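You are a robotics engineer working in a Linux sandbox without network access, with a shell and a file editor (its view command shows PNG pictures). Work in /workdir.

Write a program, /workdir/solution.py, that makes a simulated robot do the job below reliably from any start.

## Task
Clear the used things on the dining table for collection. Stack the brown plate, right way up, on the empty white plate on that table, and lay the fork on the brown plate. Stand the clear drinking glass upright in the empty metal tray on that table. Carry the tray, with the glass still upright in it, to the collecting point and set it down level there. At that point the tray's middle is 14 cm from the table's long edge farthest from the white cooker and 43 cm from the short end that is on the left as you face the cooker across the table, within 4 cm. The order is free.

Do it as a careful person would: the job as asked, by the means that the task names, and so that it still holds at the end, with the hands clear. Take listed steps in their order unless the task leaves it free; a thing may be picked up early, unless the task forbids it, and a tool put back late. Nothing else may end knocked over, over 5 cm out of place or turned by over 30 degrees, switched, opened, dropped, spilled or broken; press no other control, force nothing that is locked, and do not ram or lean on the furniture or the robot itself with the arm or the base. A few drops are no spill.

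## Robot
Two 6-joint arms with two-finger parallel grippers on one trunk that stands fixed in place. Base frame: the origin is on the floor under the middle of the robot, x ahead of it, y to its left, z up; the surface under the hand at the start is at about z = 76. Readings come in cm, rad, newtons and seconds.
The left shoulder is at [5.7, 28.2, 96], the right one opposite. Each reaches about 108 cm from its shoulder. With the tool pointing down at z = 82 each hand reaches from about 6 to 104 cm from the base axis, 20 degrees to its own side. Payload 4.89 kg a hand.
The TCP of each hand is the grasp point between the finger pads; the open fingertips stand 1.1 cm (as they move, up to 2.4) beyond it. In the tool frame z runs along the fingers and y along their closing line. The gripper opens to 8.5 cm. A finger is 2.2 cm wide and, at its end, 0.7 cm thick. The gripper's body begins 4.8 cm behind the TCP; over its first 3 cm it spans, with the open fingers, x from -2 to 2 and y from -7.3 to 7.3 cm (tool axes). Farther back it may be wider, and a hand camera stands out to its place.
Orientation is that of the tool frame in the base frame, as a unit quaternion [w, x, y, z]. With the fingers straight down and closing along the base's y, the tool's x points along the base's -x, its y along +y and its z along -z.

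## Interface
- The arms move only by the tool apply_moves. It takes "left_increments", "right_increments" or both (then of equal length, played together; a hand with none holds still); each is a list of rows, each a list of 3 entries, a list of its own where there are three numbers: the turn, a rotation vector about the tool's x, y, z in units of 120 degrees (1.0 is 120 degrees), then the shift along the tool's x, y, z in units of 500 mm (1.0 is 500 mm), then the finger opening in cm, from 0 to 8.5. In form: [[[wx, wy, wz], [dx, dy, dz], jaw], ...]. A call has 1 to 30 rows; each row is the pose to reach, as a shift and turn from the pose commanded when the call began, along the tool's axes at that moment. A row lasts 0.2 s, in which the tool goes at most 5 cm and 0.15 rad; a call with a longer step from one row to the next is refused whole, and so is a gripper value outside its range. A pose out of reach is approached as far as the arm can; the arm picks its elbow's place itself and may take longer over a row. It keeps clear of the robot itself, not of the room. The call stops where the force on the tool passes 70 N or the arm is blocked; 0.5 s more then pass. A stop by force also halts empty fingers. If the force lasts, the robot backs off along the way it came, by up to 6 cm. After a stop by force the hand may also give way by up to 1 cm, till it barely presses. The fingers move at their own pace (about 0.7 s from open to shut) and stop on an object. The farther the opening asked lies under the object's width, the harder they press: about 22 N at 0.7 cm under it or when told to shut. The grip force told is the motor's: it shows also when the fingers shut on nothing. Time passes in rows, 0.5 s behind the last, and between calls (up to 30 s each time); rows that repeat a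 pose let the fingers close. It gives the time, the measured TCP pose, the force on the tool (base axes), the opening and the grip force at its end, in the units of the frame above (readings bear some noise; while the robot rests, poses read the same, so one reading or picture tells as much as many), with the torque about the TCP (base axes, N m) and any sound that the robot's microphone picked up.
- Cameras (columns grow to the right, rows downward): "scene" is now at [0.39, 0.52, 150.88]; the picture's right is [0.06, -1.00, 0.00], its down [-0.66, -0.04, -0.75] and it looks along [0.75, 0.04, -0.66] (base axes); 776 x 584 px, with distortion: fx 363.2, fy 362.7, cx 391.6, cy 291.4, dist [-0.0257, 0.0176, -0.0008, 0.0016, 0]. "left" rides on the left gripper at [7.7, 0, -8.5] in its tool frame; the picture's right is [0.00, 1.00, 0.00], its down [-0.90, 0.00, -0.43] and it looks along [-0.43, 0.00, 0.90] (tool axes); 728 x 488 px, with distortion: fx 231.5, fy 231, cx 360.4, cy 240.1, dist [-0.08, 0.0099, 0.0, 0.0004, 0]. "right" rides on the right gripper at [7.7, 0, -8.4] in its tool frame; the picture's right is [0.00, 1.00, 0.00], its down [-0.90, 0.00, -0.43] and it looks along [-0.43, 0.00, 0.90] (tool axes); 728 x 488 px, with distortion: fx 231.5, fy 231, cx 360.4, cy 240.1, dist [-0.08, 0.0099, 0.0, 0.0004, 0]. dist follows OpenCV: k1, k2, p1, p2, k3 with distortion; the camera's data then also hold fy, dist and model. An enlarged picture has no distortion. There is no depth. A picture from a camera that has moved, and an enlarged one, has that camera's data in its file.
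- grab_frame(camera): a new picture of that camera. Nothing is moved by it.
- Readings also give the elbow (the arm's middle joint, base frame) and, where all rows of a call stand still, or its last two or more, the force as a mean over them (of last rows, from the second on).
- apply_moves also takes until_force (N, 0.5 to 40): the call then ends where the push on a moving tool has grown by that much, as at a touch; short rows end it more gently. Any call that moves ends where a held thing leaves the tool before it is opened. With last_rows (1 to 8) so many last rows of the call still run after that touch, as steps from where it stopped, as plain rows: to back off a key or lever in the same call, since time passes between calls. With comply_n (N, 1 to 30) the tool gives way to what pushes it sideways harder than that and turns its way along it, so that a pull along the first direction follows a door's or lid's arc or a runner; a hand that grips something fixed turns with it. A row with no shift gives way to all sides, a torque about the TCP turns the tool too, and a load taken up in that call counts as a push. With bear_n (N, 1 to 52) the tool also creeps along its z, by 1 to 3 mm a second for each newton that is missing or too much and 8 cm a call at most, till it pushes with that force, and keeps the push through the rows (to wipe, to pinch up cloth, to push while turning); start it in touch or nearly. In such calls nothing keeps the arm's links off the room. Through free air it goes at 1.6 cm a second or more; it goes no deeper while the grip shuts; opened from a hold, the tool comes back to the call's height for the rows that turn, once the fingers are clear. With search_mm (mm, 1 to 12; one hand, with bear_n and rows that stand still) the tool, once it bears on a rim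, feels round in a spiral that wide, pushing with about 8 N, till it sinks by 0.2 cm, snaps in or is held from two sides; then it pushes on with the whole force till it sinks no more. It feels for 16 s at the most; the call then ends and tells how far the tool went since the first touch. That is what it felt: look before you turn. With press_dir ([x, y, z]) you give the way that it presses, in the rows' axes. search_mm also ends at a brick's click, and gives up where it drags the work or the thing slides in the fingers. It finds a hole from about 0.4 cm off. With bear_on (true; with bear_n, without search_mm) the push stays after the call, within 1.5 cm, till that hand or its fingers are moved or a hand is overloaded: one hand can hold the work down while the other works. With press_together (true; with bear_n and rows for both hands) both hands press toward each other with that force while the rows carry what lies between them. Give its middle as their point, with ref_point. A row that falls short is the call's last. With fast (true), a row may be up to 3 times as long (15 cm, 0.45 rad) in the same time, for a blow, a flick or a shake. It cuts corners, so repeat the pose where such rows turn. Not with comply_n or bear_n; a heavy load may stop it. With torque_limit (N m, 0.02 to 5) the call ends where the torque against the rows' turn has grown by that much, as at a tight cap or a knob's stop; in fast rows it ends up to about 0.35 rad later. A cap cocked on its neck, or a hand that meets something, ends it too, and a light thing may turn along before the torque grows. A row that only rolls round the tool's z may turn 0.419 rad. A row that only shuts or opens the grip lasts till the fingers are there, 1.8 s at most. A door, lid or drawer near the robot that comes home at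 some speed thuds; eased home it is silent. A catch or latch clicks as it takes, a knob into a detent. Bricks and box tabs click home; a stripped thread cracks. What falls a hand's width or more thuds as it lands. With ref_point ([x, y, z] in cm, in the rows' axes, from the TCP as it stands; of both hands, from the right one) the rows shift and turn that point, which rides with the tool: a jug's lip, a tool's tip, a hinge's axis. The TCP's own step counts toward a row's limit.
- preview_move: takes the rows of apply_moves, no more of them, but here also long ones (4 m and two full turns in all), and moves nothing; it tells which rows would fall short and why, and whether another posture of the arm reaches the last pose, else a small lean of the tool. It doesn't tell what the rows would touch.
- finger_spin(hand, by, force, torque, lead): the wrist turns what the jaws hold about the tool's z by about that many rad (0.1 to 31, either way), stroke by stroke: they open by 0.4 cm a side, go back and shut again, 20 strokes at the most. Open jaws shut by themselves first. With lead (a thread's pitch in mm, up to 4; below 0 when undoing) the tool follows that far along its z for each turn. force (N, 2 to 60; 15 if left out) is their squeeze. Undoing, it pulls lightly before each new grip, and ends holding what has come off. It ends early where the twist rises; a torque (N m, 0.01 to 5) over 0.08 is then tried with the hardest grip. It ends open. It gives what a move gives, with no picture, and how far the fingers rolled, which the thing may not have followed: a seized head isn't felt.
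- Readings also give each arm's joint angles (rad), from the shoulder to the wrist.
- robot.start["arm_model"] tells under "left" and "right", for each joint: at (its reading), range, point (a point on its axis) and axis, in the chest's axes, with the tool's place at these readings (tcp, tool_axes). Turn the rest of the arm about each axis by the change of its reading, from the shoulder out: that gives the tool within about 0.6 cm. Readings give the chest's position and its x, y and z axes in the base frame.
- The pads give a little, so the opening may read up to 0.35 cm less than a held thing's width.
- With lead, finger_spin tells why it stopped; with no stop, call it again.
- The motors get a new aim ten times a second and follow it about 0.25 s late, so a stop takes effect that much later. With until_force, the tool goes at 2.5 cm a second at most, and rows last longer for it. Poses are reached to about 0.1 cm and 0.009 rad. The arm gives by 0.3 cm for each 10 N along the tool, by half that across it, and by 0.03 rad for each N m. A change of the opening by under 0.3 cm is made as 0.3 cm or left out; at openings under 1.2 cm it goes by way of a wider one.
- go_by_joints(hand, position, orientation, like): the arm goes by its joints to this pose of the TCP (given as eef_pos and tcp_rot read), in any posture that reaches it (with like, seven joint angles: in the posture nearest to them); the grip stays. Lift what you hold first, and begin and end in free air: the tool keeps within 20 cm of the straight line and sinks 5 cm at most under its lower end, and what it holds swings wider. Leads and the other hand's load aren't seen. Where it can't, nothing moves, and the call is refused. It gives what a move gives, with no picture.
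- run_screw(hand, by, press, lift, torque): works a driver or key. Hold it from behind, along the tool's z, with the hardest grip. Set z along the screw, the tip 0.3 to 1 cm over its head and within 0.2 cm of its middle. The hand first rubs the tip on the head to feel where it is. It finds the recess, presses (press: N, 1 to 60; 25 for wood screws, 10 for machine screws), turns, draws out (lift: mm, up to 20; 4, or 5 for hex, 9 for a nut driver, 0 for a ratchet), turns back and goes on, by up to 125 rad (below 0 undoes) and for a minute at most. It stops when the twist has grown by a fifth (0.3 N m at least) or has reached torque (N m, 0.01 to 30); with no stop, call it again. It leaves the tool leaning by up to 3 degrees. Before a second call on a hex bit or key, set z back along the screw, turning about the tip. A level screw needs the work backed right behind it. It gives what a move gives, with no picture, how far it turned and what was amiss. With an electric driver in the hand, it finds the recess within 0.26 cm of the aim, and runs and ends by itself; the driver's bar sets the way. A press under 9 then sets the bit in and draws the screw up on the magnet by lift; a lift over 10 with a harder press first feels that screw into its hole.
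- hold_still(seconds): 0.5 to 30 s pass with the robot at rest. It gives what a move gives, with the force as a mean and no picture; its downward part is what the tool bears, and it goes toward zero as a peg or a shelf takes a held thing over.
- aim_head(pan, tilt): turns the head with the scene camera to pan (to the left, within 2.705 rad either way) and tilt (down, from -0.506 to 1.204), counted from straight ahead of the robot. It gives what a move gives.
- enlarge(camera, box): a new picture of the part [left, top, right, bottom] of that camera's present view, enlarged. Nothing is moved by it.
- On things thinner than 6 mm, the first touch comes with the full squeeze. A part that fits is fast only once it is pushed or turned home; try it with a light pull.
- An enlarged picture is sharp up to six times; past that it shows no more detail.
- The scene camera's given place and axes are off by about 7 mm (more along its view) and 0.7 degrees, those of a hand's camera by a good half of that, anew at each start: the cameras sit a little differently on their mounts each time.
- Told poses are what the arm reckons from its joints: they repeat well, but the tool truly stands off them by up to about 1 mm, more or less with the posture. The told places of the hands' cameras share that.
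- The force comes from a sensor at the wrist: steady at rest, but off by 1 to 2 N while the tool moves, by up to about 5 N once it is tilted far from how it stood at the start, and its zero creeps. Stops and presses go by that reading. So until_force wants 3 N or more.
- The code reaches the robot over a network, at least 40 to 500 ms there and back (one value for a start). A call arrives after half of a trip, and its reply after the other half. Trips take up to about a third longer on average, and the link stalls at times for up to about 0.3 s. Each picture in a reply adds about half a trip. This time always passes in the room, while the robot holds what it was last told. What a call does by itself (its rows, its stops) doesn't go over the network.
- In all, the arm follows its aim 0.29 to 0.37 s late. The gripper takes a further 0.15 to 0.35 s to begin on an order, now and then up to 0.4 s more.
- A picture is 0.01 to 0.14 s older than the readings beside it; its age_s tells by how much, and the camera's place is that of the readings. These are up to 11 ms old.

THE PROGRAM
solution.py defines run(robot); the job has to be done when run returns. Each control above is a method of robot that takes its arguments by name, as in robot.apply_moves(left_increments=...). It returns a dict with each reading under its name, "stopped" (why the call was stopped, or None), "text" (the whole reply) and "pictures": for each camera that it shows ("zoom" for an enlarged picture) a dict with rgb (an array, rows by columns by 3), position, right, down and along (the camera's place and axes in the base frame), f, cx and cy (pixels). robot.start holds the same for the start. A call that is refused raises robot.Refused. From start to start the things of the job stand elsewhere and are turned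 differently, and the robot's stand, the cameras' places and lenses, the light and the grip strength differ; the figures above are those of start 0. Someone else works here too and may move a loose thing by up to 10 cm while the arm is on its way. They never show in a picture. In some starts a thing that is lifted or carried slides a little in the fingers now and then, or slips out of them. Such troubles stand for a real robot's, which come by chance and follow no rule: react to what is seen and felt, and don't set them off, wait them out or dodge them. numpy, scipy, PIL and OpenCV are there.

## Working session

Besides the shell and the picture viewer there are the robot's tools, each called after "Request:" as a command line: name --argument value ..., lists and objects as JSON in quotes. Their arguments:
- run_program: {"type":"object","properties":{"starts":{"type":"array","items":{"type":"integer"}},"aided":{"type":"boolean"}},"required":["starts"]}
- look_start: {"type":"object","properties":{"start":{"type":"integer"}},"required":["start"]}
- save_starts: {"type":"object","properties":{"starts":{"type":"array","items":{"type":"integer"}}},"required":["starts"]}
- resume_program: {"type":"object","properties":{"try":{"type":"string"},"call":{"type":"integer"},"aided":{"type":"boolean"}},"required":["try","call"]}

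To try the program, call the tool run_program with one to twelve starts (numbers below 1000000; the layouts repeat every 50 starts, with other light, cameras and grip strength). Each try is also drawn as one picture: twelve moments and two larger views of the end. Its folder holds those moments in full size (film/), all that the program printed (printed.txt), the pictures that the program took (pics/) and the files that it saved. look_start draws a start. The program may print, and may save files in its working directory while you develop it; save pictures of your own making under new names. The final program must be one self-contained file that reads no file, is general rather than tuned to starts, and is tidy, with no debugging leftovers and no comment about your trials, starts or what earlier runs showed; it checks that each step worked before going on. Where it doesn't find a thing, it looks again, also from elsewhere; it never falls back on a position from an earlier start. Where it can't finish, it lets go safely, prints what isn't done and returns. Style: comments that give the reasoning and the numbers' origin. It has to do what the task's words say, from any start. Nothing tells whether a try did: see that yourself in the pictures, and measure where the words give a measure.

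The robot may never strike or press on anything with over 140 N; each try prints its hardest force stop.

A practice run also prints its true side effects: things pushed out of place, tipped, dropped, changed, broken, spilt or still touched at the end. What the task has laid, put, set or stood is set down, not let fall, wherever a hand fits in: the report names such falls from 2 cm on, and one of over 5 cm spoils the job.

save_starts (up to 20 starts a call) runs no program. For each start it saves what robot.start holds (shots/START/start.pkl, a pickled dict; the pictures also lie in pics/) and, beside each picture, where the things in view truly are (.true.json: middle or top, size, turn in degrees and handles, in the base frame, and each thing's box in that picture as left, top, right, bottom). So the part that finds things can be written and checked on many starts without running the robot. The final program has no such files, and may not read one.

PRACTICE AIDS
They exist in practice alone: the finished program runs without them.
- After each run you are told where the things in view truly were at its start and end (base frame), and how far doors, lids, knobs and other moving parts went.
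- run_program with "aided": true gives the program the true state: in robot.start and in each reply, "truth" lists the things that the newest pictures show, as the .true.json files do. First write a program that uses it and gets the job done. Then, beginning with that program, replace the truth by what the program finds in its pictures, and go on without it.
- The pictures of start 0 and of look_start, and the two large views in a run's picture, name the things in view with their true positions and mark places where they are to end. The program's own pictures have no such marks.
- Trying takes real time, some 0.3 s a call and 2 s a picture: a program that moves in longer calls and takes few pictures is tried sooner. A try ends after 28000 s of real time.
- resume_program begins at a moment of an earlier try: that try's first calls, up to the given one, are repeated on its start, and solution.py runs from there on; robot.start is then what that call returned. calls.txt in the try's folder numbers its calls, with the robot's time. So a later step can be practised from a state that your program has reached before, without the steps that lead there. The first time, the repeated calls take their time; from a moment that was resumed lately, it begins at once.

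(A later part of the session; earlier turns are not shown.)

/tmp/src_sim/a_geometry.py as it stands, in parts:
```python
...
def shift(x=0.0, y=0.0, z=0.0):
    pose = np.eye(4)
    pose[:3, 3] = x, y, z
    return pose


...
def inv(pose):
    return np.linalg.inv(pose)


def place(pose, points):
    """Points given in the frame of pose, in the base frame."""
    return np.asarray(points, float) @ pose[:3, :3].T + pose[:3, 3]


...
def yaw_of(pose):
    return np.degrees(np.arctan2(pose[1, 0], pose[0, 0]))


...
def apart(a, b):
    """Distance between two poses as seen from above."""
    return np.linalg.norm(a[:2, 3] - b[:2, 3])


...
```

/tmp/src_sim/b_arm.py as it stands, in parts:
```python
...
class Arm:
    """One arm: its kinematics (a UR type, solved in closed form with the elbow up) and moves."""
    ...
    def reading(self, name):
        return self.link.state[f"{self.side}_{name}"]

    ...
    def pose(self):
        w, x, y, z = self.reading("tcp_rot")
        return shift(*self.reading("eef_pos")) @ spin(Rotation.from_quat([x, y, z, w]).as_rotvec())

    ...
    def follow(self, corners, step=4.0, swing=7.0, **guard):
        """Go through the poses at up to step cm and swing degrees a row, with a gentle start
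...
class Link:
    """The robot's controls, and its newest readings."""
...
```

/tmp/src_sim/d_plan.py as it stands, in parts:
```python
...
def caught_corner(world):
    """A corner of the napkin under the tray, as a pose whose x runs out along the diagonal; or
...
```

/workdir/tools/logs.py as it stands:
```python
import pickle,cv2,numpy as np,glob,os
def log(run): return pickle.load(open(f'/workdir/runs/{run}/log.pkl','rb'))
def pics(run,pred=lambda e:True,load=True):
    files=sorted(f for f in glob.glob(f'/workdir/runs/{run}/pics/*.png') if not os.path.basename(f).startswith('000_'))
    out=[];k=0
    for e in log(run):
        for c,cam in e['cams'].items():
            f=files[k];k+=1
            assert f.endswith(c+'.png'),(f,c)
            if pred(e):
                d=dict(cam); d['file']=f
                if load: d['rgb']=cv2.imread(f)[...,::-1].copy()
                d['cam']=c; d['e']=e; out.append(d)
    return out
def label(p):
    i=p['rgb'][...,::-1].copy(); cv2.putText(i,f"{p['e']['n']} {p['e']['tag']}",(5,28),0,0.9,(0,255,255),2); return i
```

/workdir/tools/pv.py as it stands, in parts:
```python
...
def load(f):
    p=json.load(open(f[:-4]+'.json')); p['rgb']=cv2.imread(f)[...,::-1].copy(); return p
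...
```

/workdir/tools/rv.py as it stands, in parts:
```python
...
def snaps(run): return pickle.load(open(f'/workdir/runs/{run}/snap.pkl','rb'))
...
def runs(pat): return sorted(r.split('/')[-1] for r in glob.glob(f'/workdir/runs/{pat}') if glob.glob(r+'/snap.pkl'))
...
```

View /tmp/o.png

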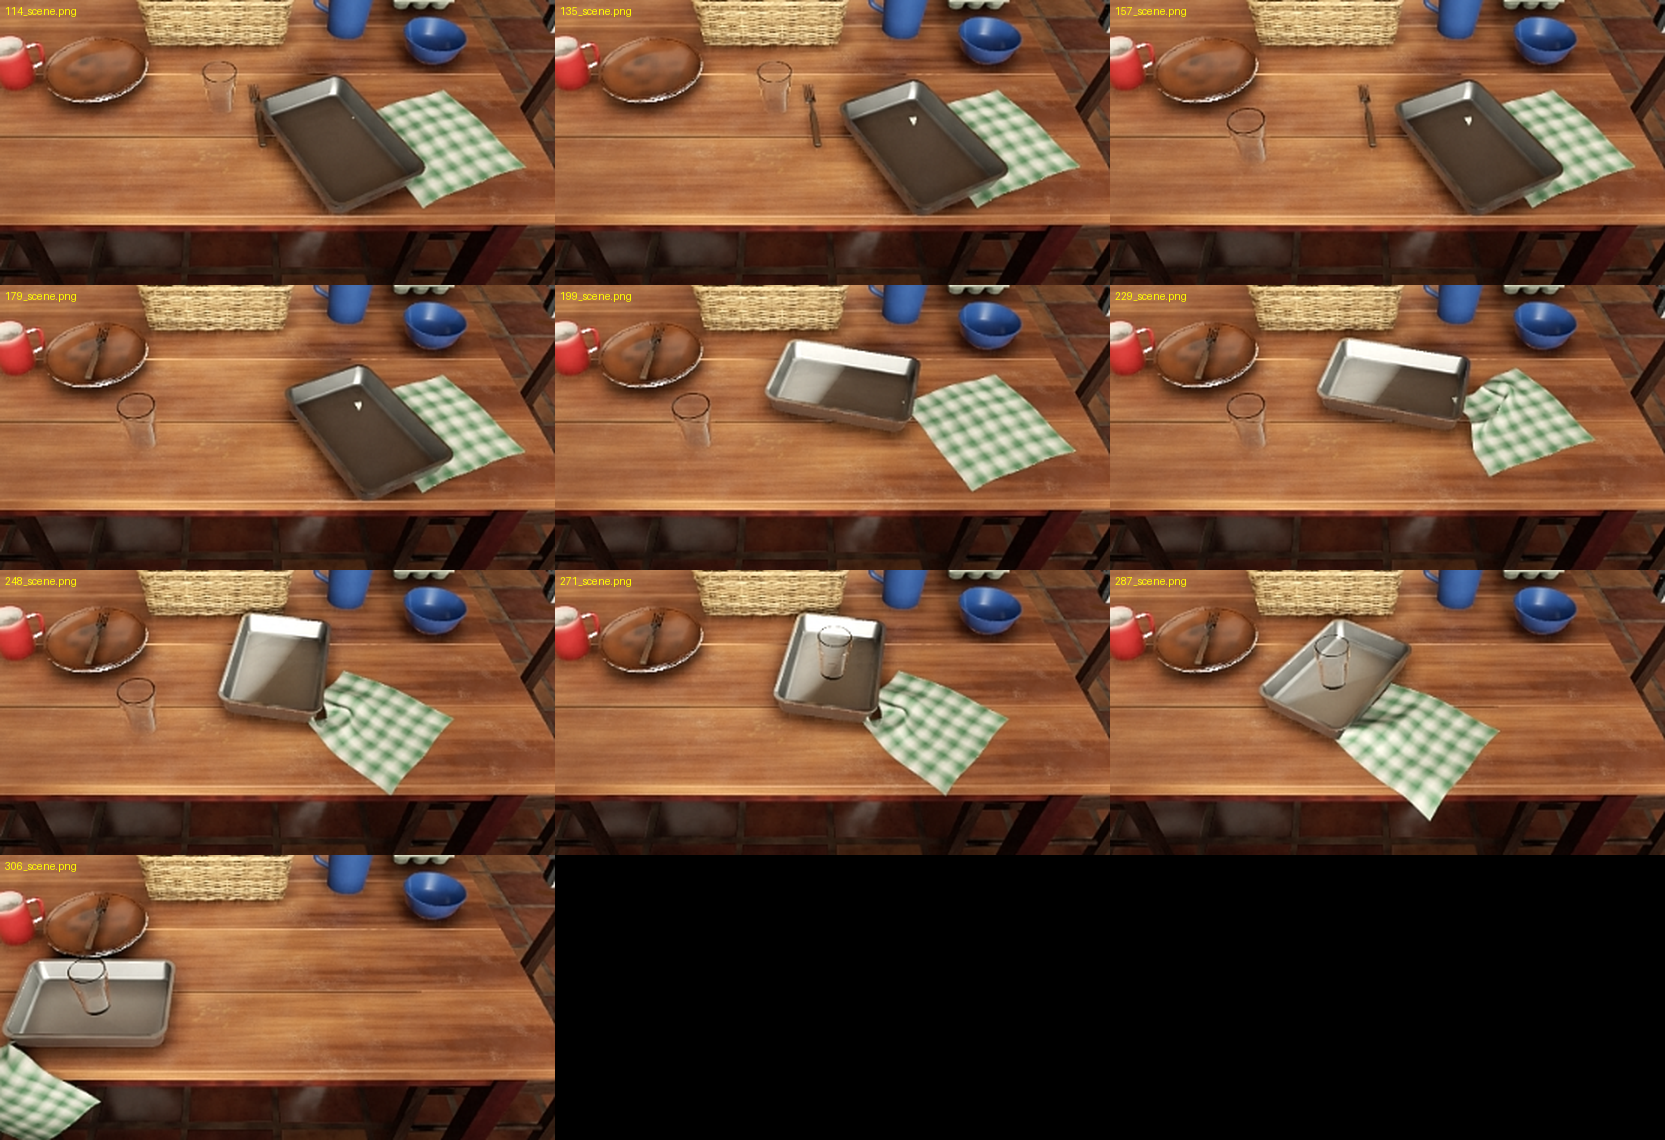

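```bash
cd /workdir; cat > /tmp/t3.py <<'E'
import sys; sys.path.insert(0,'/workdir/tools')
from rv import *
import re
for run in runs('0[345]*'):
    notes=open(f'/workdir/runs/{run}/notes.txt').read().splitlines()
    pulls=[int(re.match(r'\[(\d+)',l)[1]) for l in notes if 'PLAN pull' in l]
    if not pulls: continue
    log=pickle.load(open(f'/workdir/runs/{run}/log.pkl','rb')); S=snaps(run)
    for n in pulls:
        w=[s for s in S if s['n']==n][-1]['world']; c=caught_corner(w)
        es=[e for e in log if n<e['n']<n+24]
        b=[i for i,e in enumerate(es) if e['kw'].get('bear_on')]
        if not b or c is None: continue
        e=es[b[0]]; pin='left' if 'left_increments' in e['kw'] else 'right'; h='right' if pin=='left' else 'left'
        loc=inv(w['tray'])@c; p0=np.array(e['state'][h+'_eef_pos']); out=[]
        for k in es[b[0]+1:]:
            if h+'_increments' not in k['kw']: break
            s=k['state']; out.append(f"{np.linalg.norm(np.array(s[h+'_eef_pos'])-p0):.1f}cm:{np.hypot(*s[h+'_force'][:2]):.0f}N/{s[pin+'_force'][2]:.0f}")
        pp=place(inv(c),e['state'][pin+'_eef_pos'])
        nxt=[s['world'] for s in S if s['n']>n]
        mv=apart(nxt[0]['napkin'],w['napkin']) if nxt and 'napkin' in nxt[0] else -1
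        still=bool(nxt) and caught_corner(nxt[0]) is not None
        print(f"{run[:3]}/{run.split('start')[1]:6s} corner in tray {np.round(abs(loc[:2,3]),1)} yaw {yaw_of(loc)%90:3.0f} pin {np.round(pp[:2],1)} bear {e['kw']['bear_n']} moved {mv:.1f} {'STILL' if still else ''}",' '.join(out))
E
python3 /tmp/t3.py; for r in runs/04[3459]_* runs/050_*; do echo -n "$(basename $r | sed 's/.*start//'):$(wc -l < $r/calls.txt) "; done
```

```text
030/11     corner in tray [1.4 7.5] yaw  80 pin [-6.6 -1.2] bear 45 moved 2.2  4.5cm:1N/43 8.9cm:2N/43
031/201    corner in tray [0.8 6.8] yaw  83 pin [-7.4 -1.1] bear 45 moved 3.5 STILL 3.9cm:25N/43 1.0cm:0N/45
031/202    corner in tray [10.8  1.2] yaw  74 pin [-7.6 -2.3] bear 45 moved 4.2  4.7cm:12N/44 10.9cm:1N/46
031/204    corner in tray [0.1 7.7] yaw  82 pin [-6.6 -1. ] bear 45 moved 4.3  3.6cm:22N/43 9.7cm:7N/43
031/205    corner in tray [11.7  0.1] yaw  75 pin [-6.9 -1.9] bear 45 moved 2.2 STILL 3.8cm:24N/44 1.1cm:1N/44
031/205    corner in tray [10.8  0.9] yaw  72 pin [-7.5 -2.6] bear 45 moved 1.3 STILL 3.7cm:30N/43 1.4cm:1N/44
031/205    corner in tray [12.7  1.6] yaw  70 pin [-5.7 -2.2] bear 45 moved 3.5  8.3cm:1N/46
031/208    corner in tray [11.9  2.5] yaw  67 pin [-6.3 -2.7] bear 45 moved 2.4 STILL 3.5cm:26N/44 1.1cm:1N/44
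031/208    corner in tray [11.1  3.4] yaw  67 pin [-7.1 -3. ] bear 45 moved 1.0  4.9cm:1N/44 9.8cm:1N/44
031/213    corner in tray [3.3 7.8] yaw  68 pin [-6.  -2.5] bear 45 moved 1.7 STILL 3.5cm:23N/44 1.1cm:2N/44
031/213    corner in tray [3.6 6.9] yaw  70 pin [-6.9 -2.7] bear 45 moved 1.2  5.0cm:2N/42 9.7cm:2N/44
034/201    corner in tray [12.1  2.8] yaw  67 pin [-6.1 -2.7] bear 45 moved 5.0  3.4cm:24N/44 10.1cm:0N/44
034/205    corner in tray [10.7  0.3] yaw  74 pin [-7.7 -2.2] bear 45 moved 5.3  4.4cm:19N/44 11.0cm:0N/43
034/217    corner in tray [4.3 7.5] yaw  80 pin [-6.7 -1.3] bear 45 moved 3.2  3.4cm:28N/44 10.2cm:3N/44
034/221    corner in tray [12.3  1.4] yaw  68 pin [-6.  -2.5] bear 45 moved 2.6  3.4cm:21N/44 9.6cm:1N/43
034/222    corner in tray [1.1 7.7] yaw  79 pin [-6.5 -1.3] bear 45 moved 6.5  3.4cm:24N/43 10.0cm:2N/46
034/223    corner in tray [4.2 7.7] yaw  74 pin [-6.3 -1.8] bear 45 moved 2.6  4.5cm:1N/43 8.8cm:2N/43
034/225    corner in tray [3. 8.] yaw  69 pin [-5.8 -2.3] bear 45 moved 2.9  3.1cm:30N/43 9.7cm:1N/43
034/226    corner in tray [12.  1.] yaw  71 pin [-6.4 -2.2] bear 45 moved 4.8  3.4cm:25N/44 10.0cm:0N/44
034/227    corner in tray [7.6 7.4] yaw  67 pin [-6.3 -2.8] bear 45 moved 5.8  3.6cm:24N/43 10.2cm:1N/44
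034/228    corner in tray [12.2  2.9] yaw  67 pin [-6.  -2.6] bear 45 moved 4.6  3.4cm:26N/42 9.9cm:2N/44
035/230    corner in tray [0.2 7.9] yaw  89 pin [-6.4 -0.1] bear 45 moved 2.6  3.2cm:22N/43 9.8cm:2N/46
035/230    corner in tray [5.3 8.4] yaw  69 pin [-5.5 -2.1] bear 45 moved 0.0  8.1cm:1N/46
035/234    corner in tray [12.2  1.2] yaw  69 pin [-6.2 -2.4] bear 45 moved 5.8 STILL 3.4cm:23N/44 5.7cm:17N/44 0.7cm:2N/46
035/234    corner in tray [2.1 8. ] yaw  71 pin [-6.  -2.1] bear 45 moved 4.1  3.0cm:30N/42 6.3cm:1N/44
035/235    corner in tray [4.  7.6] yaw  66 pin [-6.1 -2.8] bear 45 moved 6.3 STILL 3.3cm:24N/43 7.5cm:1N/2
035/235    corner in tray [6.4 8.9] yaw  66 pin [-5.  -2.2] bear 45 moved 0.2  7.6cm:1N/46
035/239    corner in tray [2.  7.9] yaw  78 pin [-6.3 -1.4] bear 45 moved 4.5  3.1cm:28N/43 9.9cm:3N/46
035/240    corner in tray [2.  7.4] yaw  64 pin [-6.1 -3. ] bear 45 moved 2.1  4.7cm:2N/45 9.0cm:3N/44
036/211    corner in tray [4.1 7.4] yaw  67 pin [-6.3 -2.7] bear 45 moved 2.7  3.6cm:25N/44 10.2cm:1N/44
036/230    corner in tray [0.2 7.9] yaw  82 pin [-6.3 -1. ] bear 45 moved 4.1  3.2cm:23N/44 9.7cm:2N/46
036/242    corner in tray [0.5 7.8] yaw  89 pin [-6.4 -0.2] bear 45 moved 4.2  3.3cm:25N/44 10.1cm:2N/46
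036/243    corner in tray [11.5  2.2] yaw  68 pin [-6.8 -2.8] bear 45 moved 3.2  4.0cm:18N/43 10.3cm:2N/44
036/245    corner in tray [5.1 6.1] yaw  74 pin [-7.8 -2.4] bear 45 moved 2.9  4.7cm:12N/44 10.9cm:2N/44
036/247    corner in tray [3.4 8.5] yaw  69 pin [-5.4 -2.2] bear 45 moved 0.1  7.9cm:1N/45
036/249    corner in tray [12.4  4.8] yaw  79 pin [-6.3 -1.3] bear 45 moved 2.6  4.3cm:1N/44 8.6cm:1N/44
036/283    corner in tray [4.  7.9] yaw  67 pin [-5.8 -2.6] bear 45 moved 6.0 STILL 3.3cm:24N/43 6.0cm:22N/42 0.8cm:1N/46
036/283    corner in tray [5.2 8. ] yaw  70 pin [-5.9 -2.2] bear 45 moved 6.3 STILL 3.4cm:23N/43 6.2cm:24N/42 0.9cm:1N/44
036/283    corner in tray [5.6 8.3] yaw  70 pin [-5.7 -2.1] bear 45 moved 0.0  8.2cm:0N/44
042/323    corner in tray [2.9 8.1] yaw  70 pin [-5.8 -2.2] bear 45 moved 6.0  3.4cm:21N/44 6.2cm:21N/45 9.2cm:1N/46
042/326    corner in tray [1.6 8. ] yaw  79 pin [-6.1 -1.2] bear 45 moved 1.9  3.1cm:25N/43 9.7cm:3N/43
042/333    corner in tray [2.5 7.7] yaw  64 pin [-5.8 -3. ] bear 45 moved 1.8  4.5cm:1N/45 8.7cm:1N/45
042/334    corner in tray [12.1  0.7] yaw  64 pin [-6. -3.] bear 45 moved 2.3  3.6cm:22N/44 9.9cm:1N/45
042/335    corner in tray [3.3 7.3] yaw  70 pin [-6.5 -2.4] bear 45 moved 5.1  3.5cm:26N/44 10.4cm:1N/43
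042/340    corner in tray [0.4 7.5] yaw  64 pin [-6. -3.] bear 45 moved 4.2  3.5cm:23N/42 9.9cm:2N/44
042/343    corner in tray [12.2  0.4] yaw  65 pin [-5.9 -2.9] bear 45 moved 4.1  3.5cm:25N/44 9.8cm:4N/45
042/345    corner in tray [5.3 6.1] yaw  74 pin [-7.7 -2.5] bear 45 moved 5.1  4.5cm:17N/43 7.6cm:0N/44 9.9cm:1N/44
042/347    corner in tray [0. 8.] yaw  64 pin [-5.7 -2.8] bear 45 moved 0.0  4.3cm:1N/44 8.5cm:1N/44
042/349    corner in tray [12.1  0.3] yaw  64 pin [-6.1 -3. ] bear 45 moved 2.2  3.4cm:27N/43 10.2cm:1N/45
042/351    corner in tray [12.   0.7] yaw  64 pin [-6.1 -3. ] bear 45 moved 2.4  3.4cm:27N/43 10.3cm:1N/45
042/352    corner in tray [12.1  0.4] yaw  65 pin [-6.  -2.9] bear 45 moved 4.8  3.3cm:26N/43 10.0cm:1N/45
046/433    corner in tray [0.1 8. ] yaw  63 pin [-5.6 -2.9] bear 45 moved 2.0  4.3cm:2N/43 8.5cm:2N/44
057/777777 corner in tray [12.1  0.4] yaw  82 pin [-6.6 -1. ] bear 45 moved 6.5 STILL 3.6cm:21N/44 6.3cm:24N/43 6.4cm:24N/44 6.4cm:24N/46 0.9cm:2N/46
400:110 401:183 402:187 403:134 404:163 405:183 406:110 407:119 408:183 409:110 410:110 411:163 412:119 413:178 414:110 415:119 416:171 417:163 418:110 419:123 420:110 421:183 422:173 423:191 424:119 425:163 426:181 427:183 428:183 429:119 430:178 431:110 432:124 433:176 434:183 435:163 436:111 437:120 438:119 439:163 440:163 441:124 442:163 443:183 444:138 445:166 446:110 447:193 1053:110 123456:121 271828:183 2733:163 31445:262 448:119 449:183 500021:196 64034:192 777777:232 8644:119 99999:183 
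```

```bash
cd /workdir; cat > /tmp/t4.py <<'E'
import pickle,numpy as np
def show(run,a,b,h):
    log=pickle.load(open(f'/workdir/runs/{run}/log.pkl','rb'))
    for e in log:
        if a<=e['n']<=b and e['control']=='apply_moves':
            s=e['state']; print(e['n'],e['kw'],f"t{s['clock']}",s[h+'_eef_pos'],'F',s[h+'_force'],'M',s[h+'_moment'],'gap',s[h+'_finger_gap'],s[h+'_grasp_force'],(e.get('stopped') or '')[:70])
    return log
log=show('057_start777777',108,121,'left')
print([e for e in log if e['n']==117][0]['text'][:700])
import re
for run in('042_start323','042_start345','036_start283','035_start234'):
    notes=open(f'/workdir/runs/{run}/notes.txt').read().splitlines()
    n=[int(re.match(r'\[(\d+)',l)[1]) for l in notes if 'PLAN pull' in l][0]; h=[l for l in notes if 'PLAN pull' in l][0].split()[4]
    print(run); show(run,n+10,n+14,h)
E
python3 /tmp/t4.py
```

```text
108 {'left_increments': 12, 'until_force': 6} t411.5 [84.33, 2.53, 79.74] F [1.1, 0.3, 0.4] M [-0.06, 0.17, -0.01] gap 3.19 0.1 
109 {'left_increments': 5} t413.8 [84.32, 2.52, 79.74] F [0.5, 0.2, 0.4] M [-0.15, 0.13, -0.13] gap 0.29 23.5 
110 {'left_increments': 1} t414.8 [84.31, 2.48, 80.0] F [1.1, 0.6, -1.6] M [-0.11, 0.19, -0.08] gap 0.29 23.2 
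111 {'right_increments': 11} t417.7 [84.31, 2.5, 80.02] F [1.0, 0.0, -1.4] M [-0.07, 0.21, -0.09] gap 0.29 23.5 
112 {'right_increments': 16, 'until_force': 8} t421.7 [84.31, 2.48, 80.01] F [0.9, 0.5, -1.4] M [-0.14, 0.19, -0.1] gap 0.29 23.9 
113 {'right_increments': 8, 'until_force': 5} t423.5 [84.31, 2.48, 79.99] F [0.9, 0.6, -0.8] M [-0.15, 0.17, -0.09] gap 0.29 24.0 stopped in row 6 (right hand): the force on the tool changed by as muc
114 {'right_increments': 6, 'bear_n': 45, 'bear_on': True} t425.4 [84.22, 2.52, 80.11] F [1.0, 0.4, -1.1] M [-0.11, 0.16, -0.04] gap 0.29 23.5 
115 {'left_increments': 17} t429.6 [85.14, 5.98, 79.84] F [-3.4, -20.7, -3.6] M [-0.14, 0.14, 0.25] gap 0.33 23.9 
116 {'left_increments': 20} t434.4 [85.82, 8.63, 79.73] F [-5.4, -23.5, -0.1] M [-0.19, -0.08, 0.06] gap 0.33 23.8 stopped in row 20 (left hand): the held thing left the tool; the comma
117 {'left_increments': 11} t437.7 [85.73, 8.73, 79.71] F [-5.8, -23.2, 0.2] M [-0.1, -0.22, 0.02] gap 0.33 24.0 stopped in row 11 (left hand): the held thing left the tool; the comma
118 {'left_increments': 11} t440.6 [85.77, 8.73, 79.71] F [-5.5, -23.5, 0.5] M [-0.07, -0.15, 0.06] gap 0.33 24.3 stopped in row 11 (left hand): the held thing left the tool; the comma
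119 {'left_increments': 24} t447.1 [84.6, 3.27, 79.95] F [0.9, 1.6, -1.7] M [-0.06, 0.07, -0.02] gap 0.29 23.0 
120 {'right_increments': 5} t448.8 [84.76, 3.25, 79.9] F [0.7, 1.2, -1.2] M [-0.05, 0.07, -0.07] gap 0.29 23.9 
121 {'left_increments': 14, 'until_force': 4} t450.2 [84.76, 3.23, 79.78] F [0.8, 1.0, -0.7] M [-0.11, 0.07, -0.07] gap 0.29 23.9 stopped in row 4 (left hand): the force on the tool changed by as much
clock: 437.7
left_eef_pos: [85.73, 8.73, 79.71]
left_tcp_rot: [-0.011, 0.135, 0.987, -0.083]
left_force: [-5.8, -23.2, 0.2]
left_moment: [-0.1, -0.22, 0.02]
left_finger_gap: 0.33
left_grasp_force: 24.0
left_joint angles: [0.194, 1.091, 0.0, 0.789, 1.868, 1.403, -0.082]
left_elbow: [42.9, 34.12, 115.6]
right_eef_pos: [76.62, -27.41, 78.54]
right_tcp_rot: [0.009, 0.126, 0.992, 0.024]
right_force: [8.2, 35.6, 43.8]
right_still pressing with: 45
right_moment: [0.91, -0.03, -0.07]
right_finger_gap: 0.04
right_grasp_force: 26.5
right_joint angles: [0.0, 0.763, 0.0, 1.477, 2.264, 1.525, 0.253]
right_elbow: [35.38, -41.29, 126.71]
left joints allow a turn about the tool's z of: [2.967, -3.142]
chest
042_start323
98 {'right_increments': 6, 'bear_n': 45, 'bear_on': True} t235.9 [87.21, -19.33, 80.0] F [1.3, -0.3, -1.8] M [0.08, 0.07, -0.01] gap 0.28 17.8 
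99 {'left_increments': 17} t240.1 [88.28, -16.12, 79.77] F [-5.4, -20.3, -4.5] M [-0.2, 0.04, 0.25] gap 0.33 17.9 
100 {'left_increments': 20} t244.8 [89.21, -13.52, 79.69] F [-3.6, -20.2, 0.1] M [-0.06, 0.5, 0.27] gap 0.35 18.1 stopped in row 18 (left hand): the held thing left the tool; the comma
101 {'left_increments': 10} t248.5 [90.51, -10.73, 80.07] F [1.1, 0.0, -2.4] M [0.1, -0.02, -0.03] gap 0.28 18.0 
102 {'right_increments': 5} t250.3 [90.57, -10.8, 79.95] F [0.9, 0.0, -2.5] M [0.1, -0.05, -0.02] gap 0.28 17.7 
042_start345
81 {'left_increments': 4, 'until_force': 4} t187.9 [66.66, 12.93, 85.13] F [-0.7, -0.2, -0.7] M [0.01, -0.08, 0.03] gap 6.72 23.3 
82 {'left_increments': 29, 'until_force': 4} t190.0 [66.63, 12.89, 83.64] F [-0.5, -0.1, 1.3] M [0.0, -0.06, 0.02] gap 6.72 23.2 stopped in row 8 (left hand): the force on the tool changed by as much
83 {'left_increments': 5} t192.4 [66.63, 12.89, 83.64] F [-0.5, -0.1, 0.6] M [-0.01, -0.05, 0.02] gap 8.51 0.0 
84 {'left_increments': 9} t195.0 [65.2, 13.27, 88.94] F [-0.4, 0.1, -0.1] M [-0.06, -0.05, 0.0] gap 8.51 0.1 
036_start283
99 {'right_increments': 4, 'until_force': 4} t243.7 [58.01, 46.13, 111.84] F [0.7, -0.4, -0.7] M [0.06, 0.09, 0.0] gap 8.51 0.0 
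100 {'right_increments': 28, 'until_force': 4} t245.8 [58.01, 46.13, 111.84] F [0.7, -0.3, -0.7] M [0.05, 0.09, 0.01] gap 8.51 0.1 stopped in row 7 (right hand): the force on the tool changed by as muc
101 {'right_increments': 5} t248.2 [58.0, 46.13, 111.84] F [0.6, -0.5, -0.7] M [0.08, 0.08, 0.01] gap 8.51 0.0 
102 {'right_increments': 9} t250.8 [58.01, 46.13, 111.84] F [0.6, -0.1, -0.7] M [0.02, 0.08, -0.01] gap 8.51 0.0 
035_start234
118 {'right_increments': 6, 'bear_n': 45, 'bear_on': True} t308.7 [89.54, -10.38, 80.08] F [-1.2, 0.9, -1.5] M [-0.21, -0.14, 0.0] gap 0.28 16.2 
119 {'left_increments': 17} t313.0 [90.59, -7.15, 79.88] F [-7.8, -21.7, -4.4] M [-0.17, -0.2, 0.41] gap 0.32 17.2 
120 {'left_increments': 20} t316.9 [91.22, -5.0, 79.68] F [-4.7, -16.3, -0.1] M [-0.04, -0.11, 0.42] gap 0.32 16.8 stopped in row 15 (left hand): the held thing left the tool; the comma
121 {'left_increments': 21} t322.8 [89.89, -9.81, 80.01] F [-1.0, 1.2, -1.7] M [-0.06, -0.15, -0.04] gap 0.28 16.7 
122 {'right_increments': 5} t324.6 [89.95, -9.89, 79.92] F [-1.3, 1.9, -0.9] M [-0.16, -0.11, -0.08] gap 0.28 16.1 
```

```bash
cd /workdir; sed -n 176,190p runs/057_start777777/calls.txt; cat > dev/x_stuck.py <<'E'
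def run(robot):
    L=Link(robot); a=Arm(L,HAND); b=Arm(L,'right' if HAND=='left' else 'left'); a.jaw=b.jaw=0.0
    def say(t): print(t,np.round(a.pose[:3,3],1),'F',a.reading('force'),'gap',a.gap,'pin',b.reading('force'),(L.state.get('stopped') or '')[:60])
    say('start'); p=a.pose; f=np.array(a.reading('force')); d=-np.r_[f[:2],0]/np.hypot(*f[:2]); s=np.cross([0,0,1],d)
    for ahead,side,up in STEPS:
        a.follow([shift(*(d*ahead+s*side+[0,0,up]))@p],step=0.3); say((ahead,side,up))
        if np.hypot(*a.reading('force')[:2])<6 and ahead>0: break
    robot.grab_frame(camera='scene')
E
x(){ cat src/a_geometry.py src/b_arm.py > solution.py; echo "HAND='$1'; STEPS=$2" >> solution.py; cat dev/x_stuck.py >> solution.py; }; x left "[(2,0,2.5),(3,0,2.5),(3,0,4)]"
```

```text
176 413.8 s apply_moves
177 414.8 s apply_moves
178 417.7 s apply_moves
179 421.7 s apply_moves
180 423.5 s apply_moves
181 425.4 s apply_moves
182 429.6 s apply_moves
183 434.4 s apply_moves
184 437.7 s apply_moves
185 440.6 s apply_moves
186 447.1 s apply_moves
187 448.8 s apply_moves
188 450.2 s apply_moves
189 452.0 s apply_moves
190 454.9 s apply_moves
```

Request:
resume_program --try "057_start777777" --call 183 --aided false

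```text
start 777777: the program ran to its end; ended at 436 s after 2 calls; force stops 0; side effects: napkin was pushed out of place; napkin is still touched; picture: runs/058_start777777/film.png
truly, at the start (base frame, cm): plate middle [65.0, 21.0, 77.4], turned -90.0 degrees; plate middle [91.0, 31.0, 77.4], turned -90.0 degrees; fork middle [78.2, -4.3, 76.4], turned 5.0 degrees; glass middle [81.0, 3.4, 80.7], turned -159.0 degrees; baking tin middle [75.8, -20.7, 78.3], turned 163.0 degrees; dinner place top [70.0, 35.0, 76.0], turned -90.0 degrees; mug middle [90.8, 47.5, 80.6], turned -60.0 degrees; green napkin middle [70.2, -43.1, 76.1], its own corners [[56.3, -32.5, 76.1], [59.2, -56.2, 76.1], [83.2, -53.5, 76.1], [80.3, -29.8, 76.6]], 100% lying open
truly, at the end (base frame, cm): plate middle [90.6, 31.1, 78.3], turned -80.0 degrees; plate middle [91.1, 31.1, 77.4], turned -91.0 degrees; fork middle [81.6, 7.6, 76.4], turned -5.0 degrees; glass middle [67.2, 17.9, 80.7], turned -159.0 degrees; baking tin middle [80.5, -10.9, 78.2], turned -106.0 degrees; dinner place top [70.0, 35.0, 76.0], turned -90.0 degrees; green napkin middle [71.4, -38.2, 76.1], its own corners [[55.2, -31.6, 76.1], [64.3, -53.7, 76.1], [86.7, -44.6, 76.1], [77.5, -22.6, 76.6]], 100% lying open; bowl middle [99.0, -45.0, 79.1], turned -90.0 degrees; bread roll middle [112.9, 4.8, 79.1]; wicker basket middle [113.0, 5.0, 82.5], turned -90.0 degrees; milk jug middle [111.1, -25.1, 83.5], turned -120.0 degrees
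start [81.9 -4.  79.4] F [1.3, 0.0, -0.5] gap 0.0 pin [-11.0, -1.3, 45.7] 
(2, 0, 2.5) [79.9 -4.  81.9] F [1.4, 0.7, -0.5] gap 0.0 pin [-11.6, -1.3, 45.3]
```

```bash
cd /workdir; for r in $(ls runs | grep -E "^0(0[5-9]|1[0-9]|2[0-9])_" ); do if grep -qi "pin\|bear" runs/$r/solution.py 2>/dev/null && [ $(wc -l < runs/$r/calls.txt) -lt 400 ] && [ -s runs/$r/printed.txt ] && [ $(ls runs | grep -c "^${r:0:3}_") -le 4 ]; then echo "=== $r"; head -c 700 runs/$r/printed.txt; echo; fi; done | cut -c1-170 | head -150
```

```text
=== 009_start0
  MOVED glass glass:near [86.8, 4.5, 80.7] -109.0 -> [88.1, -3.6, 80.7] -108.0 0
glass lifted t 29.4 rel [0.8 0.  2.8] tilt 0 gap 6.55 Fz -1.6
glass way0 t 32.0 rel [ 0.7 -0.   2.8] tilt 1 gap 6.55 Fz -1.3
glass way1 t 34.9 rel [0.8 0.  2.8] tilt 1 gap 6.55 Fz -1.4
glass down t 39.1 rel [0.7 0.  2.8] tilt 0 gap 6.55 Fz 0.1
glass out t 43.9 rel [ 0.7 -0.   8.4] tilt 0 gap 8.5 Fz -0.7
brown lifted t 62.7 rel [ 0.  -3.4 10.3] tilt 1 gap 0.35 Fz -4.8
brown way0 t 65.8 rel [ 0.  -3.4 10.3] tilt 2 gap 0.35 Fz -5.0
brown way1 t 68.8 rel [ 0.  -3.4 10.3] tilt 2 gap 0.35 Fz -5.0
brown down t 73.8 rel [ 0.  -3.6 10.3] tilt 5 gap 0.35 Fz -2.6
brown out t 77.8 rel [ 0.  -2.7 14.4] tilt 0 gap 1.48 Fz -1.
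=== 009_start3
glass lifted t 21.9 rel [ 0.8 -0.1  2.7] tilt 1 gap 6.72 Fz -1.4
glass way0 t 24.2 rel [ 0.8 -0.1  2.7] tilt 1 gap 6.72 Fz -1.2
glass way1 t 26.7 rel [ 0.6 -0.1  2.8] tilt 1 gap 6.69 Fz -0.8
glass down t 30.8 rel [ 0.5 -0.1  2.9] tilt 1 gap 6.69 Fz 0.9
glass out t 35.5 rel [ 0.7 -0.1  8.5] tilt 0 gap 8.51 Fz 0.1
brown lifted t 53.4 rel [-0.1 -3.4 10.4] tilt 1 gap 0.35 Fz -4.8
brown way0 t 56.0 rel [-0.2 -3.3 11.1] tilt 1 gap 0.35 Fz -4.1
brown way1 t 58.7 rel [-0.2 -3.2 11. ] tilt 1 gap 0.35 Fz -3.3
brown down t 63.7 rel [-0.1 -3.8 10.8] tilt 4 gap 0.35 Fz 0.3
brown out t 67.8 rel [-0.2 -3.  14.8] tilt 0 gap 1.47 Fz 0.1
fork lifted t 87.2 rel [-1.9  0.   2.1] tilt 1 gap 1.41 Fz -1.4
fork way
=== 011_start11
True [ 66.03 -47.    78.5 ] [0.1, -0.8, 1.6]
a0 nap [65.2, -48.1, 76.1] [75.3, -34.8, 76.6] tray [66.1, -27.4, 78.3] 0 glass 0 FL [1.1, -0.5, -0.1] FR [0.1, -0.8, 1.6]
b02 nap [65.2, -48.2, 76.1] [74.7, -35.7, 78.3] tray [66.1, -27.3, 80.2] 0 glass 0 FL [0.2, -0.7, -3.8] FR [0.0, -0.4, 1.0]
b04 nap [65.1, -48.2, 76.2] [74.0, -36.6, 80.3] tray [66.2, -27.4, 82.2] 0 glass 0 FL [0.0, 0.0, -3.9] FR [-0.1, -0.3, 1.3]
b06 nap [65.1, -48.2, 76.4] [73.6, -37.2, 82.3] tray [66.1, -27.4, 84.2] 0 glass 0 FL [-0.3, -0.5, -4.5] FR [0.1, -0.5, 0.6]
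b08 nap [65.0, -48.3, 77.0] [73.5, -37.2, 84.4] tray [66.1, -27.4, 86.3] 0 glass 0 FL [0.7, -0.8, -4.4] FR [-0.2, -0.7, 1.2]
b10 nap [65.1, -48.1, 77.5] [73.5,
=== 012_start11
True [ 70.07 -45.01  78.5 ] [0.1, -0.4, 1.1]
[ 70.12 -45.02  78.48] [-6.7, 0.5, 30.9]
a0 nap [65.2, -48.1, 76.1] [75.3, -34.8, 76.6] tray [66.0, -27.3, 78.3] 0 glass 0 FL [0.2, -0.3, -0.3] FR [-6.7, 0.5, 30.9]
b02 nap [65.2, -48.1, 76.1] [75.3, -35.0, 77.3] tray [66.9, -25.6, 79.1] 0 glass 0 FL [0.4, -0.5, -3.5] FR [-7.1, 0.9, 31.0]
b03 nap [65.5, -47.8, 76.1] [75.3, -34.3, 77.4] tray [67.2, -24.7, 79.2] 0 glass 0 FL [0.2, -2.5, -2.8] FR [-6.1, 1.2, 30.5]
b04 nap [65.6, -47.6, 76.1] [74.8, -33.4, 76.9] tray [67.6, -23.7, 78.9] 1 glass 1 FL [0.1, -2.6, -3.5] FR [-6.1, 0.6, 30.6]
b05 nap [65.9, -47.4, 76.1] [74.8, -32.8, 77.3] tray [67.9, -22.9, 79.1] 0 glass 0 FL [-1.8, -6.0, -3.9] FR [-5.2, 
=== 013_start11
[ 0.21246206  0.66877238  1.59891076  2.216965    1.70094135 -2.76874523]
[0.21246206 0.66877238 1.59891076 2.216965   1.70094135 0.37284742]
a0 nap [65.2, -48.1, 76.1] [75.3, -34.8, 76.6] tray [66.1, -27.3, 78.3] 0 glass 0 FL [0.8, -0.2, 0.9] FR [-0.3, -0.7, 1.5]
t45 nap [65.7, -47.1, 76.1] [74.7, -34.5, 78.2] tray [65.8, -29.4, 84.3] 44 glass 0 FL [1.2, -0.1, 0.7] FR [0.3, 1.3, -1.4]
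t45p04 nap [66.7, -45.7, 76.1] [75.0, -32.5, 78.3] tray [66.2, -27.5, 84.3] 45 glass 0 FL [0.8, -0.4, 0.8] FR [0.3, 0.4, -1.3]
t45p06 nap [67.6, -44.1, 76.1] [75.2, -30.4, 78.2] tray [66.5, -25.5, 84.2] 45 glass 0 FL [0.8, -0.1, 0.6] FR [0.2, 0.9, -1.3]
t45p08 nap [68.3, -42.6, 76.1] [75.3, -28.6, 78.2] tray [
=== 014_start11
[ 0.21246206  0.66877238  1.59891076  2.216965    1.70094135 -2.76874523]
[0.21246206 0.66877238 1.59891076 2.216965   1.70094135 0.37284742]
a0 nap [65.2, -48.1, 76.1] [75.3, -34.8, 76.6] tray [66.2, -27.3, 78.3] 0 glass 0 FL [0.6, -0.3, 0.7] FR [-1.1, -0.7, 0.3]
t75 nap [65.8, -46.9, 76.1] [73.8, -35.3, 78.3] tray [65.1, -33.8, 85.6] 74 glass 0 FL [0.9, -0.4, 0.6] FR [-0.2, 1.8, -0.6]
t75p04 nap [66.6, -45.4, 76.1] [73.5, -32.9, 78.3] tray [65.4, -31.7, 85.4] 75 glass 0 FL [0.5, -0.2, 0.3] FR [-0.2, 1.3, -0.4]
t75p06 nap [67.2, -44.0, 76.1] [73.3, -31.0, 78.3] tray [65.7, -29.8, 85.4] 75 glass 0 FL [0.6, -0.1, 0.5] FR [-0.3, 1.2, -0.8]
t75p08 nap [67.9, -42.3, 76.1] [73.4, -28.9, 78.4] tra
=== 015_start11
t00 rel [ 9.7 -8.5  0.7] nap [65.3, -47.6, 76.2] [74.9, -34.3, 78.7] tray [66.6, -24.5, 80.4] 0 glass 0 FL [1.1, -0.4, 1.0] FR [0.1, -1.0, -2.5]
t30 rel [ 9.6 -8.5  0.5] nap [65.8, -46.6, 76.1] [74.9, -33.6, 78.8] tray [66.4, -25.7, 84.5] 30 glass 0 FL [0.9, 0.1, 0.3] FR [0.2, 0.7, -1.9]
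t50 rel [ 9.6 -8.5  0.5] nap [66.1, -46.0, 76.1] [74.8, -33.2, 78.7] tray [66.0, -27.6, 86.3] 50 glass 0 FL [0.9, -0.3, 0.3] FR [0.5, 1.2, -1.4]
t70 rel [ 9.7 -8.4  0.5] nap [66.7, -45.0, 76.1] [75.1, -32.7, 78.7] tray [65.8, -30.0, 87.2] 70 glass 0 FL [0.8, -0.2, 0.4] FR [-0.1, 1.9, -0.9]
t85 rel [ 9.6 -8.5  0.5] nap [67.1, -44.2, 76.1] [75.0, -32.4, 78.6] tray [65.4, -31.9, 87.2] 85 glass 0 FL [0.8, -0.1, 
=== 016_start11
[-0.49580346  0.71270553  1.66076939  2.15586975  0.99532604 -1.95669948]
[-0.49580346  0.71270553  1.66076939  2.15586975  0.99532604 -0.38590315]
[-0.49580346  0.71270553  1.66076939  2.15586975  0.99532604  1.18489317]
[-0.49580346  0.71270553  1.66076939  2.15586975  0.99532604  2.7556895 ]
False [ 69.47 -47.54  85.87] [0.3, 0.6, 0.7]
[ 69.49 -47.55  85.37] [0.4, 0.6, 1.1]
t00 rel [10.1 -8.2  0.4] nap [65.2, -47.8, 76.1] [75.1, -34.6, 77.6] tray [66.4, -24.9, 79.5] 0 glass 0 FL [0.0, -1.3, -1.9] FR [0.4, 0.9, 1.3]
p04 rel [ 9.6 -7.7  0.4] nap [65.4, -47.3, 76.1] [74.5, -34.2, 77.9] tray [66.0, -26.7, 82.8] 25 glass 0 FL [0.8, 0.0, -1.6] FR [0.2, 0.8, 1.1]
p05 rel [ 9.4 -7.9  0.4] nap [65
=== 017_start11
[-0.49580346  0.71270553  1.66076939  2.15586975  0.99532604 -1.95669948]
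[-0.49580346  0.71270553  1.66076939  2.15586975  0.99532604 -0.38590315]
[-0.49580346  0.71270553  1.66076939  2.15586975  0.99532604  1.18489317]
[-0.49580346  0.71270553  1.66076939  2.15586975  0.99532604  2.7556895 ]
MISS right 4.4 clock: 28.3 | left_eef_pos: [67.52, -18.24, 79.72] | left_tcp_rot: [-0.004, 0.079, 0.994, -0.07] | left_force: [0.0, -0.1, -0.5] | left_moment: [0.05, -0.0
=== 018_start11
[[-2.96706  2.96706]
 [-1.65806  1.95477]
 [ 0.03491  2.86234]
 [-1.15192  4.76475]
 [-2.96706  2.96706]
 [-3.05433  3.05433]]
True [ 71.86 -47.34  78.33] [0.2, 1.3, 2.9]
[ 71.86 -47.36  78.31] [-1.7, 2.1, 13.7]
t00 rel [10.  -8.3  0.4] nap [65.3, -47.9, 76.1] [75.1, -34.6, 77.6] tray [66.5, -24.9, 79.4] 0 glass 0 FL [-1.0, -1.8, -2.6] FR [-1.5, 2.5, 14.4]
MISS left 3.1 [0.696 1.337 0.061 1.25  1.817 0.56 ] 99, -0.387] | right_elbow: [30.7, -54.6, 128.2] | left joints allow a turn about the tool's z of: [3.491, -2.443] | ch
MISS left 2.6 [0.7
=== 019_start11
t00 rel [ 9.8 -8.5  0.3] nap [65.3, -47.6, 76.1] [74.9, -34.3, 78.4] tray [66.6, -24.4, 80.3] 1 glass 0 FL [0.6, -0.3, 0.6] FR [-0.1, -1.1, -2.5]
t85 rel [ 9.2 -9.3 -1.8] nap [67.4, -45.7, 76.1] [76.5, -33.7, 76.8] tray [71.6, -22.7, 78.2] 0 glass 0 FL [1.3, -0.6, 0.2] FR [-0.5, 2.1, 0.7]
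None
t95 rel [  8.5 -10.6  -0.1] nap [67.4, -45.7, 76.1] [76.5, -33.7, 76.8] tray [71.6, -22.7, 78.2] 0 glass 0 FL [1.5, -0.6, 0.3] FR [-2.4, 2.0, 0.4]
None
t105 rel [  8.5 -11.1   1.2] nap [67.4, -45.7, 76.1] [76.5, -33.7, 76.8] tray [71.6, -22.7, 78.2] 0 glass 0 FL [1.1, -1.0, 0.4] FR [-1.8, 1.8, 0.8]
None
MISS right 2.4 [-0.497  0.916  1.955  4.768  0.309  1.887]  at its end (1 is at the shoulder); short
=== 020_start11
a rel [ 9.4 -7.8  0.6] nap [66.2, -46.4, 76.1] [75.8, -32.7, 76.6] tray [67.8, -23.6, 78.3] 0 glass 0 FL [0.9, -0.6, 0.3] FR [0.2, -0.4, -0.3]
[-0.12651232  0.72488097  1.62707575  2.35195672  1.57079633 -1.54022901] [-0.12651232  0.72488097  1.62707575  2.35195672  1.57079633  1.60136364]
True [ 73.24 -37.03  78.37]
[ 73.25 -37.02  78.35] [-1.6, 0.1, 7.3]
[ 73.26 -37.04  78.51] [1.0, -0.1, 6.2] 0.13
b rel [ 9.6 -8.6  0.5] nap [66.8, -44.6, 76.2] [75.8, -33.5, 76.5] tray [67.7, -23.7, 78.3] 0 glass 0 FL [0.5, -0.7, 0.3] FR [1.0, -0.1, 6.2]
z02 rel [ 9.5 -8.8  0.5] nap [66.5, -44.5, 76.2] [75.7, -33.7, 76.5] tray [67.6, -23.8, 78.3] 0 glass 0 FL [0.3, -0.5, 0.3] FR [0.3, 0.5, -0.4]
0.13
z04 r
=== 021_start11
True [ 75.34 -34.81  78.94]
[ 75.38 -34.8   78.9 ] [-1.3, -0.5, 10.3]
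f10 rel None nap [65.2, -48.1, 76.0] [75.3, -34.8, 76.5] tray [66.1, -27.3, 78.3] 0 glass 0 FL [0.9, -0.1, 0.8] FR [-1.3, -0.5, 10.3]
g10 rel None nap [65.2, -48.1, 76.1] [75.3, -34.8, 76.6] tray [66.1, -27.3, 78.3] 0 glass 0 FL [1.0, -0.2, 0.8] FR [0.3, 0.0, -0.5]
True [ 75.31 -34.81  78.93]
[ 75.34 -34.79  78.88] [-3.6, -0.1, 24.8]
f25 rel None nap [65.2, -48.1, 76.0] [75.4, -34.8, 76.5] tray [66.1, -27.3, 78.3] 0 glass 0 FL [0.7, -0.2, 0.6] FR [-3.6, -0.1, 24.8]
MISS right 1.2 [-0.091  0.721  1.525  2.234  1.569 -0.091] , 1.525, 2.234, 1.569, -0.091] | right_elbow: [33.99, -43.78, 127.89] | right joints allow a turn abo
=== 022_start11
[ 0.39768348 -0.19069281 -0.89748766] [0.64255841 0.95076549 1.26631603 2.66627486 1.65654941 0.49687933]
seat rel [ 0.8 -8.3  0.5] nap [65.7, -47.7, 76.1] [76.2, -35.1, 77.7] tray [78.3, -27.1, 79.5] 0 glass 0 FL [1.0, -0.8, -2.8] FR [0.7, 0.0, 0.4]
[ 73.35 -40.43  78.48] [-10.3, 1.3, 45.7]
pin rel [ 0.8 -8.3  0.4] nap [65.8, -47.6, 76.1] [76.1, -35.0, 77.7] tray [78.2, -27.0, 79.6] 0 glass 0 FL [0.7, -0.4, -2.3] FR [-10.3, 1.3, 45.7]
p1 rel [ 0.8 -8.3  0.5] nap [66.2, -47.2, 76.1] [76.1, -34.2, 77.7] tray [78.3, -26.2, 79.5] 0 glass 0 FL [-0.9, -3.8, -3.6] FR [-8.8, 0.6, 45.9]
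p2 rel [ 0.6 -8.7  0.3] nap [66.6, -46.9, 76.1] [76.3, -33.6, 77.4] tray [78.8, -25.4, 79.3] 0 glass 0 FL [-2.3, -
=== 023_start11
[ 73.87 -41.72  78.53] [-9.2, 0.1, 49.5] 1.63
pin rel [ 0.7 -7.9  0.5] nap [65.7, -47.6, 76.1] [76.2, -34.7, 77.0] tray [78.2, -27.1, 78.8] 1 glass 0 FL [0.0, -1.5, -1.8] FR [-9.2, 0.1, 49.5]
1.0 6 | 1.5 9 | 2.0 11 | 2.5 14 | 3.0 16 | 3.5 21 | 4.0 1 | 
end rel [  0.  -12.2   0.2] nap [67.3, -46.7, 76.1] [76.2, -33.9, 76.2] tray [80.3, -22.5, 78.4] 1 glass 0 FL [-0.4, -0.2, -1.8] FR [0.7, -0.2, 0.3]

=== 024_start11
[ 73.92 -41.7   78.42] [-7.8, 1.4, 48.5] 3.2
pin rel [ 0.7 -7.9  0.5] nap [65.7, -47.6, 76.1] [76.2, -34.7, 77.0] tray [78.2, -27.1, 78.8] 1 glass 0 FL [-0.1, -1.3, -1.5] FR [-7.8, 1.4, 48.5]
1.0 5 | 1.5 9 | 2.0 9 | 2.5 11 | 3.0 8 | 3.5 6 | 4.0 7 | 4.5 7 | 5.0 8 | 5.5 9 | 6.0 11 | 6.5 10 | 7.0 10 | 7.5 9 | 8.0 10 | 8.5 11 | [ 74.   -41.49  75.23]
pop rel [ 0.7 -8.7  0.4] nap [69.1, -42.5, 76.1] [78.6, -27.4, 76.8] tray [81.0, -19.1, 78.6] 1 glass 0 FL [-4.7, -9.6, -4.2] FR [2.2, 4.6, 13.9]
end rel [ 0.7 -8.7  0.5] nap [69.5, -40.7, 76.1] [79.0, -27.1, 76.8] tray [81.3, -18.8, 78.6] 0 glass 0 FL [-1.5, -2.0, -1.8] FR [-0.1, -0.1, -0.2]

=== 025_start11
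[ 73.92 -41.65  78.49] [-5.3, 0.5, 29.9] 0.0
pin rel [ 0.7 -7.9  0.5] nap [66.3, -47.0, 76.1] [76.2, -34.7, 77.0] tray [78.2, -27.1, 78.7] 1 glass 0 FL [0.0, -1.2, -1.0] FR [-5.3, 0.5, 29.9]
1.0 6 | 1.5 5 | 2.0 9 | 2.5 15 | 3.0 13 | 3.5 14 | 4.0 17 | 4.5 22 | 5.0 1 | [ 74.2  -41.5   78.48]
pop rel [  0.9 -12.6   1.2] nap [67.7, -45.2, 76.2] [77.2, -33.8, 77.3] tray [80.5, -21.7, 78.4] 1 glass 0 FL [0.1, -0.1, -2.2] FR [0.7, 6.7, 29.9]
end rel [  1.  -12.1   0.5] nap [67.7, -45.1, 76.2] [77.5, -33.3, 76.6] tray [80.5, -21.7, 78.4] 1 glass 0 FL [0.1, -0.1, -2.7] FR [-0.1, -0.4, -0.2]

=== 026_start11
[ 74.95 -40.96  78.49] [-8.7, 0.6, 45.5] 0.0
True [-0.5, -0.4, -1.9]
end rel [  0.2 -13.6   2.1] nap [67.7, -46.2, 76.1] [76.1, -34.3, 78.2] tray [80.5, -21.6, 78.3] 0 glass 0 FL [0.3, -0.5, -2.4] FR [0.5, 0.1, 0.0]
```

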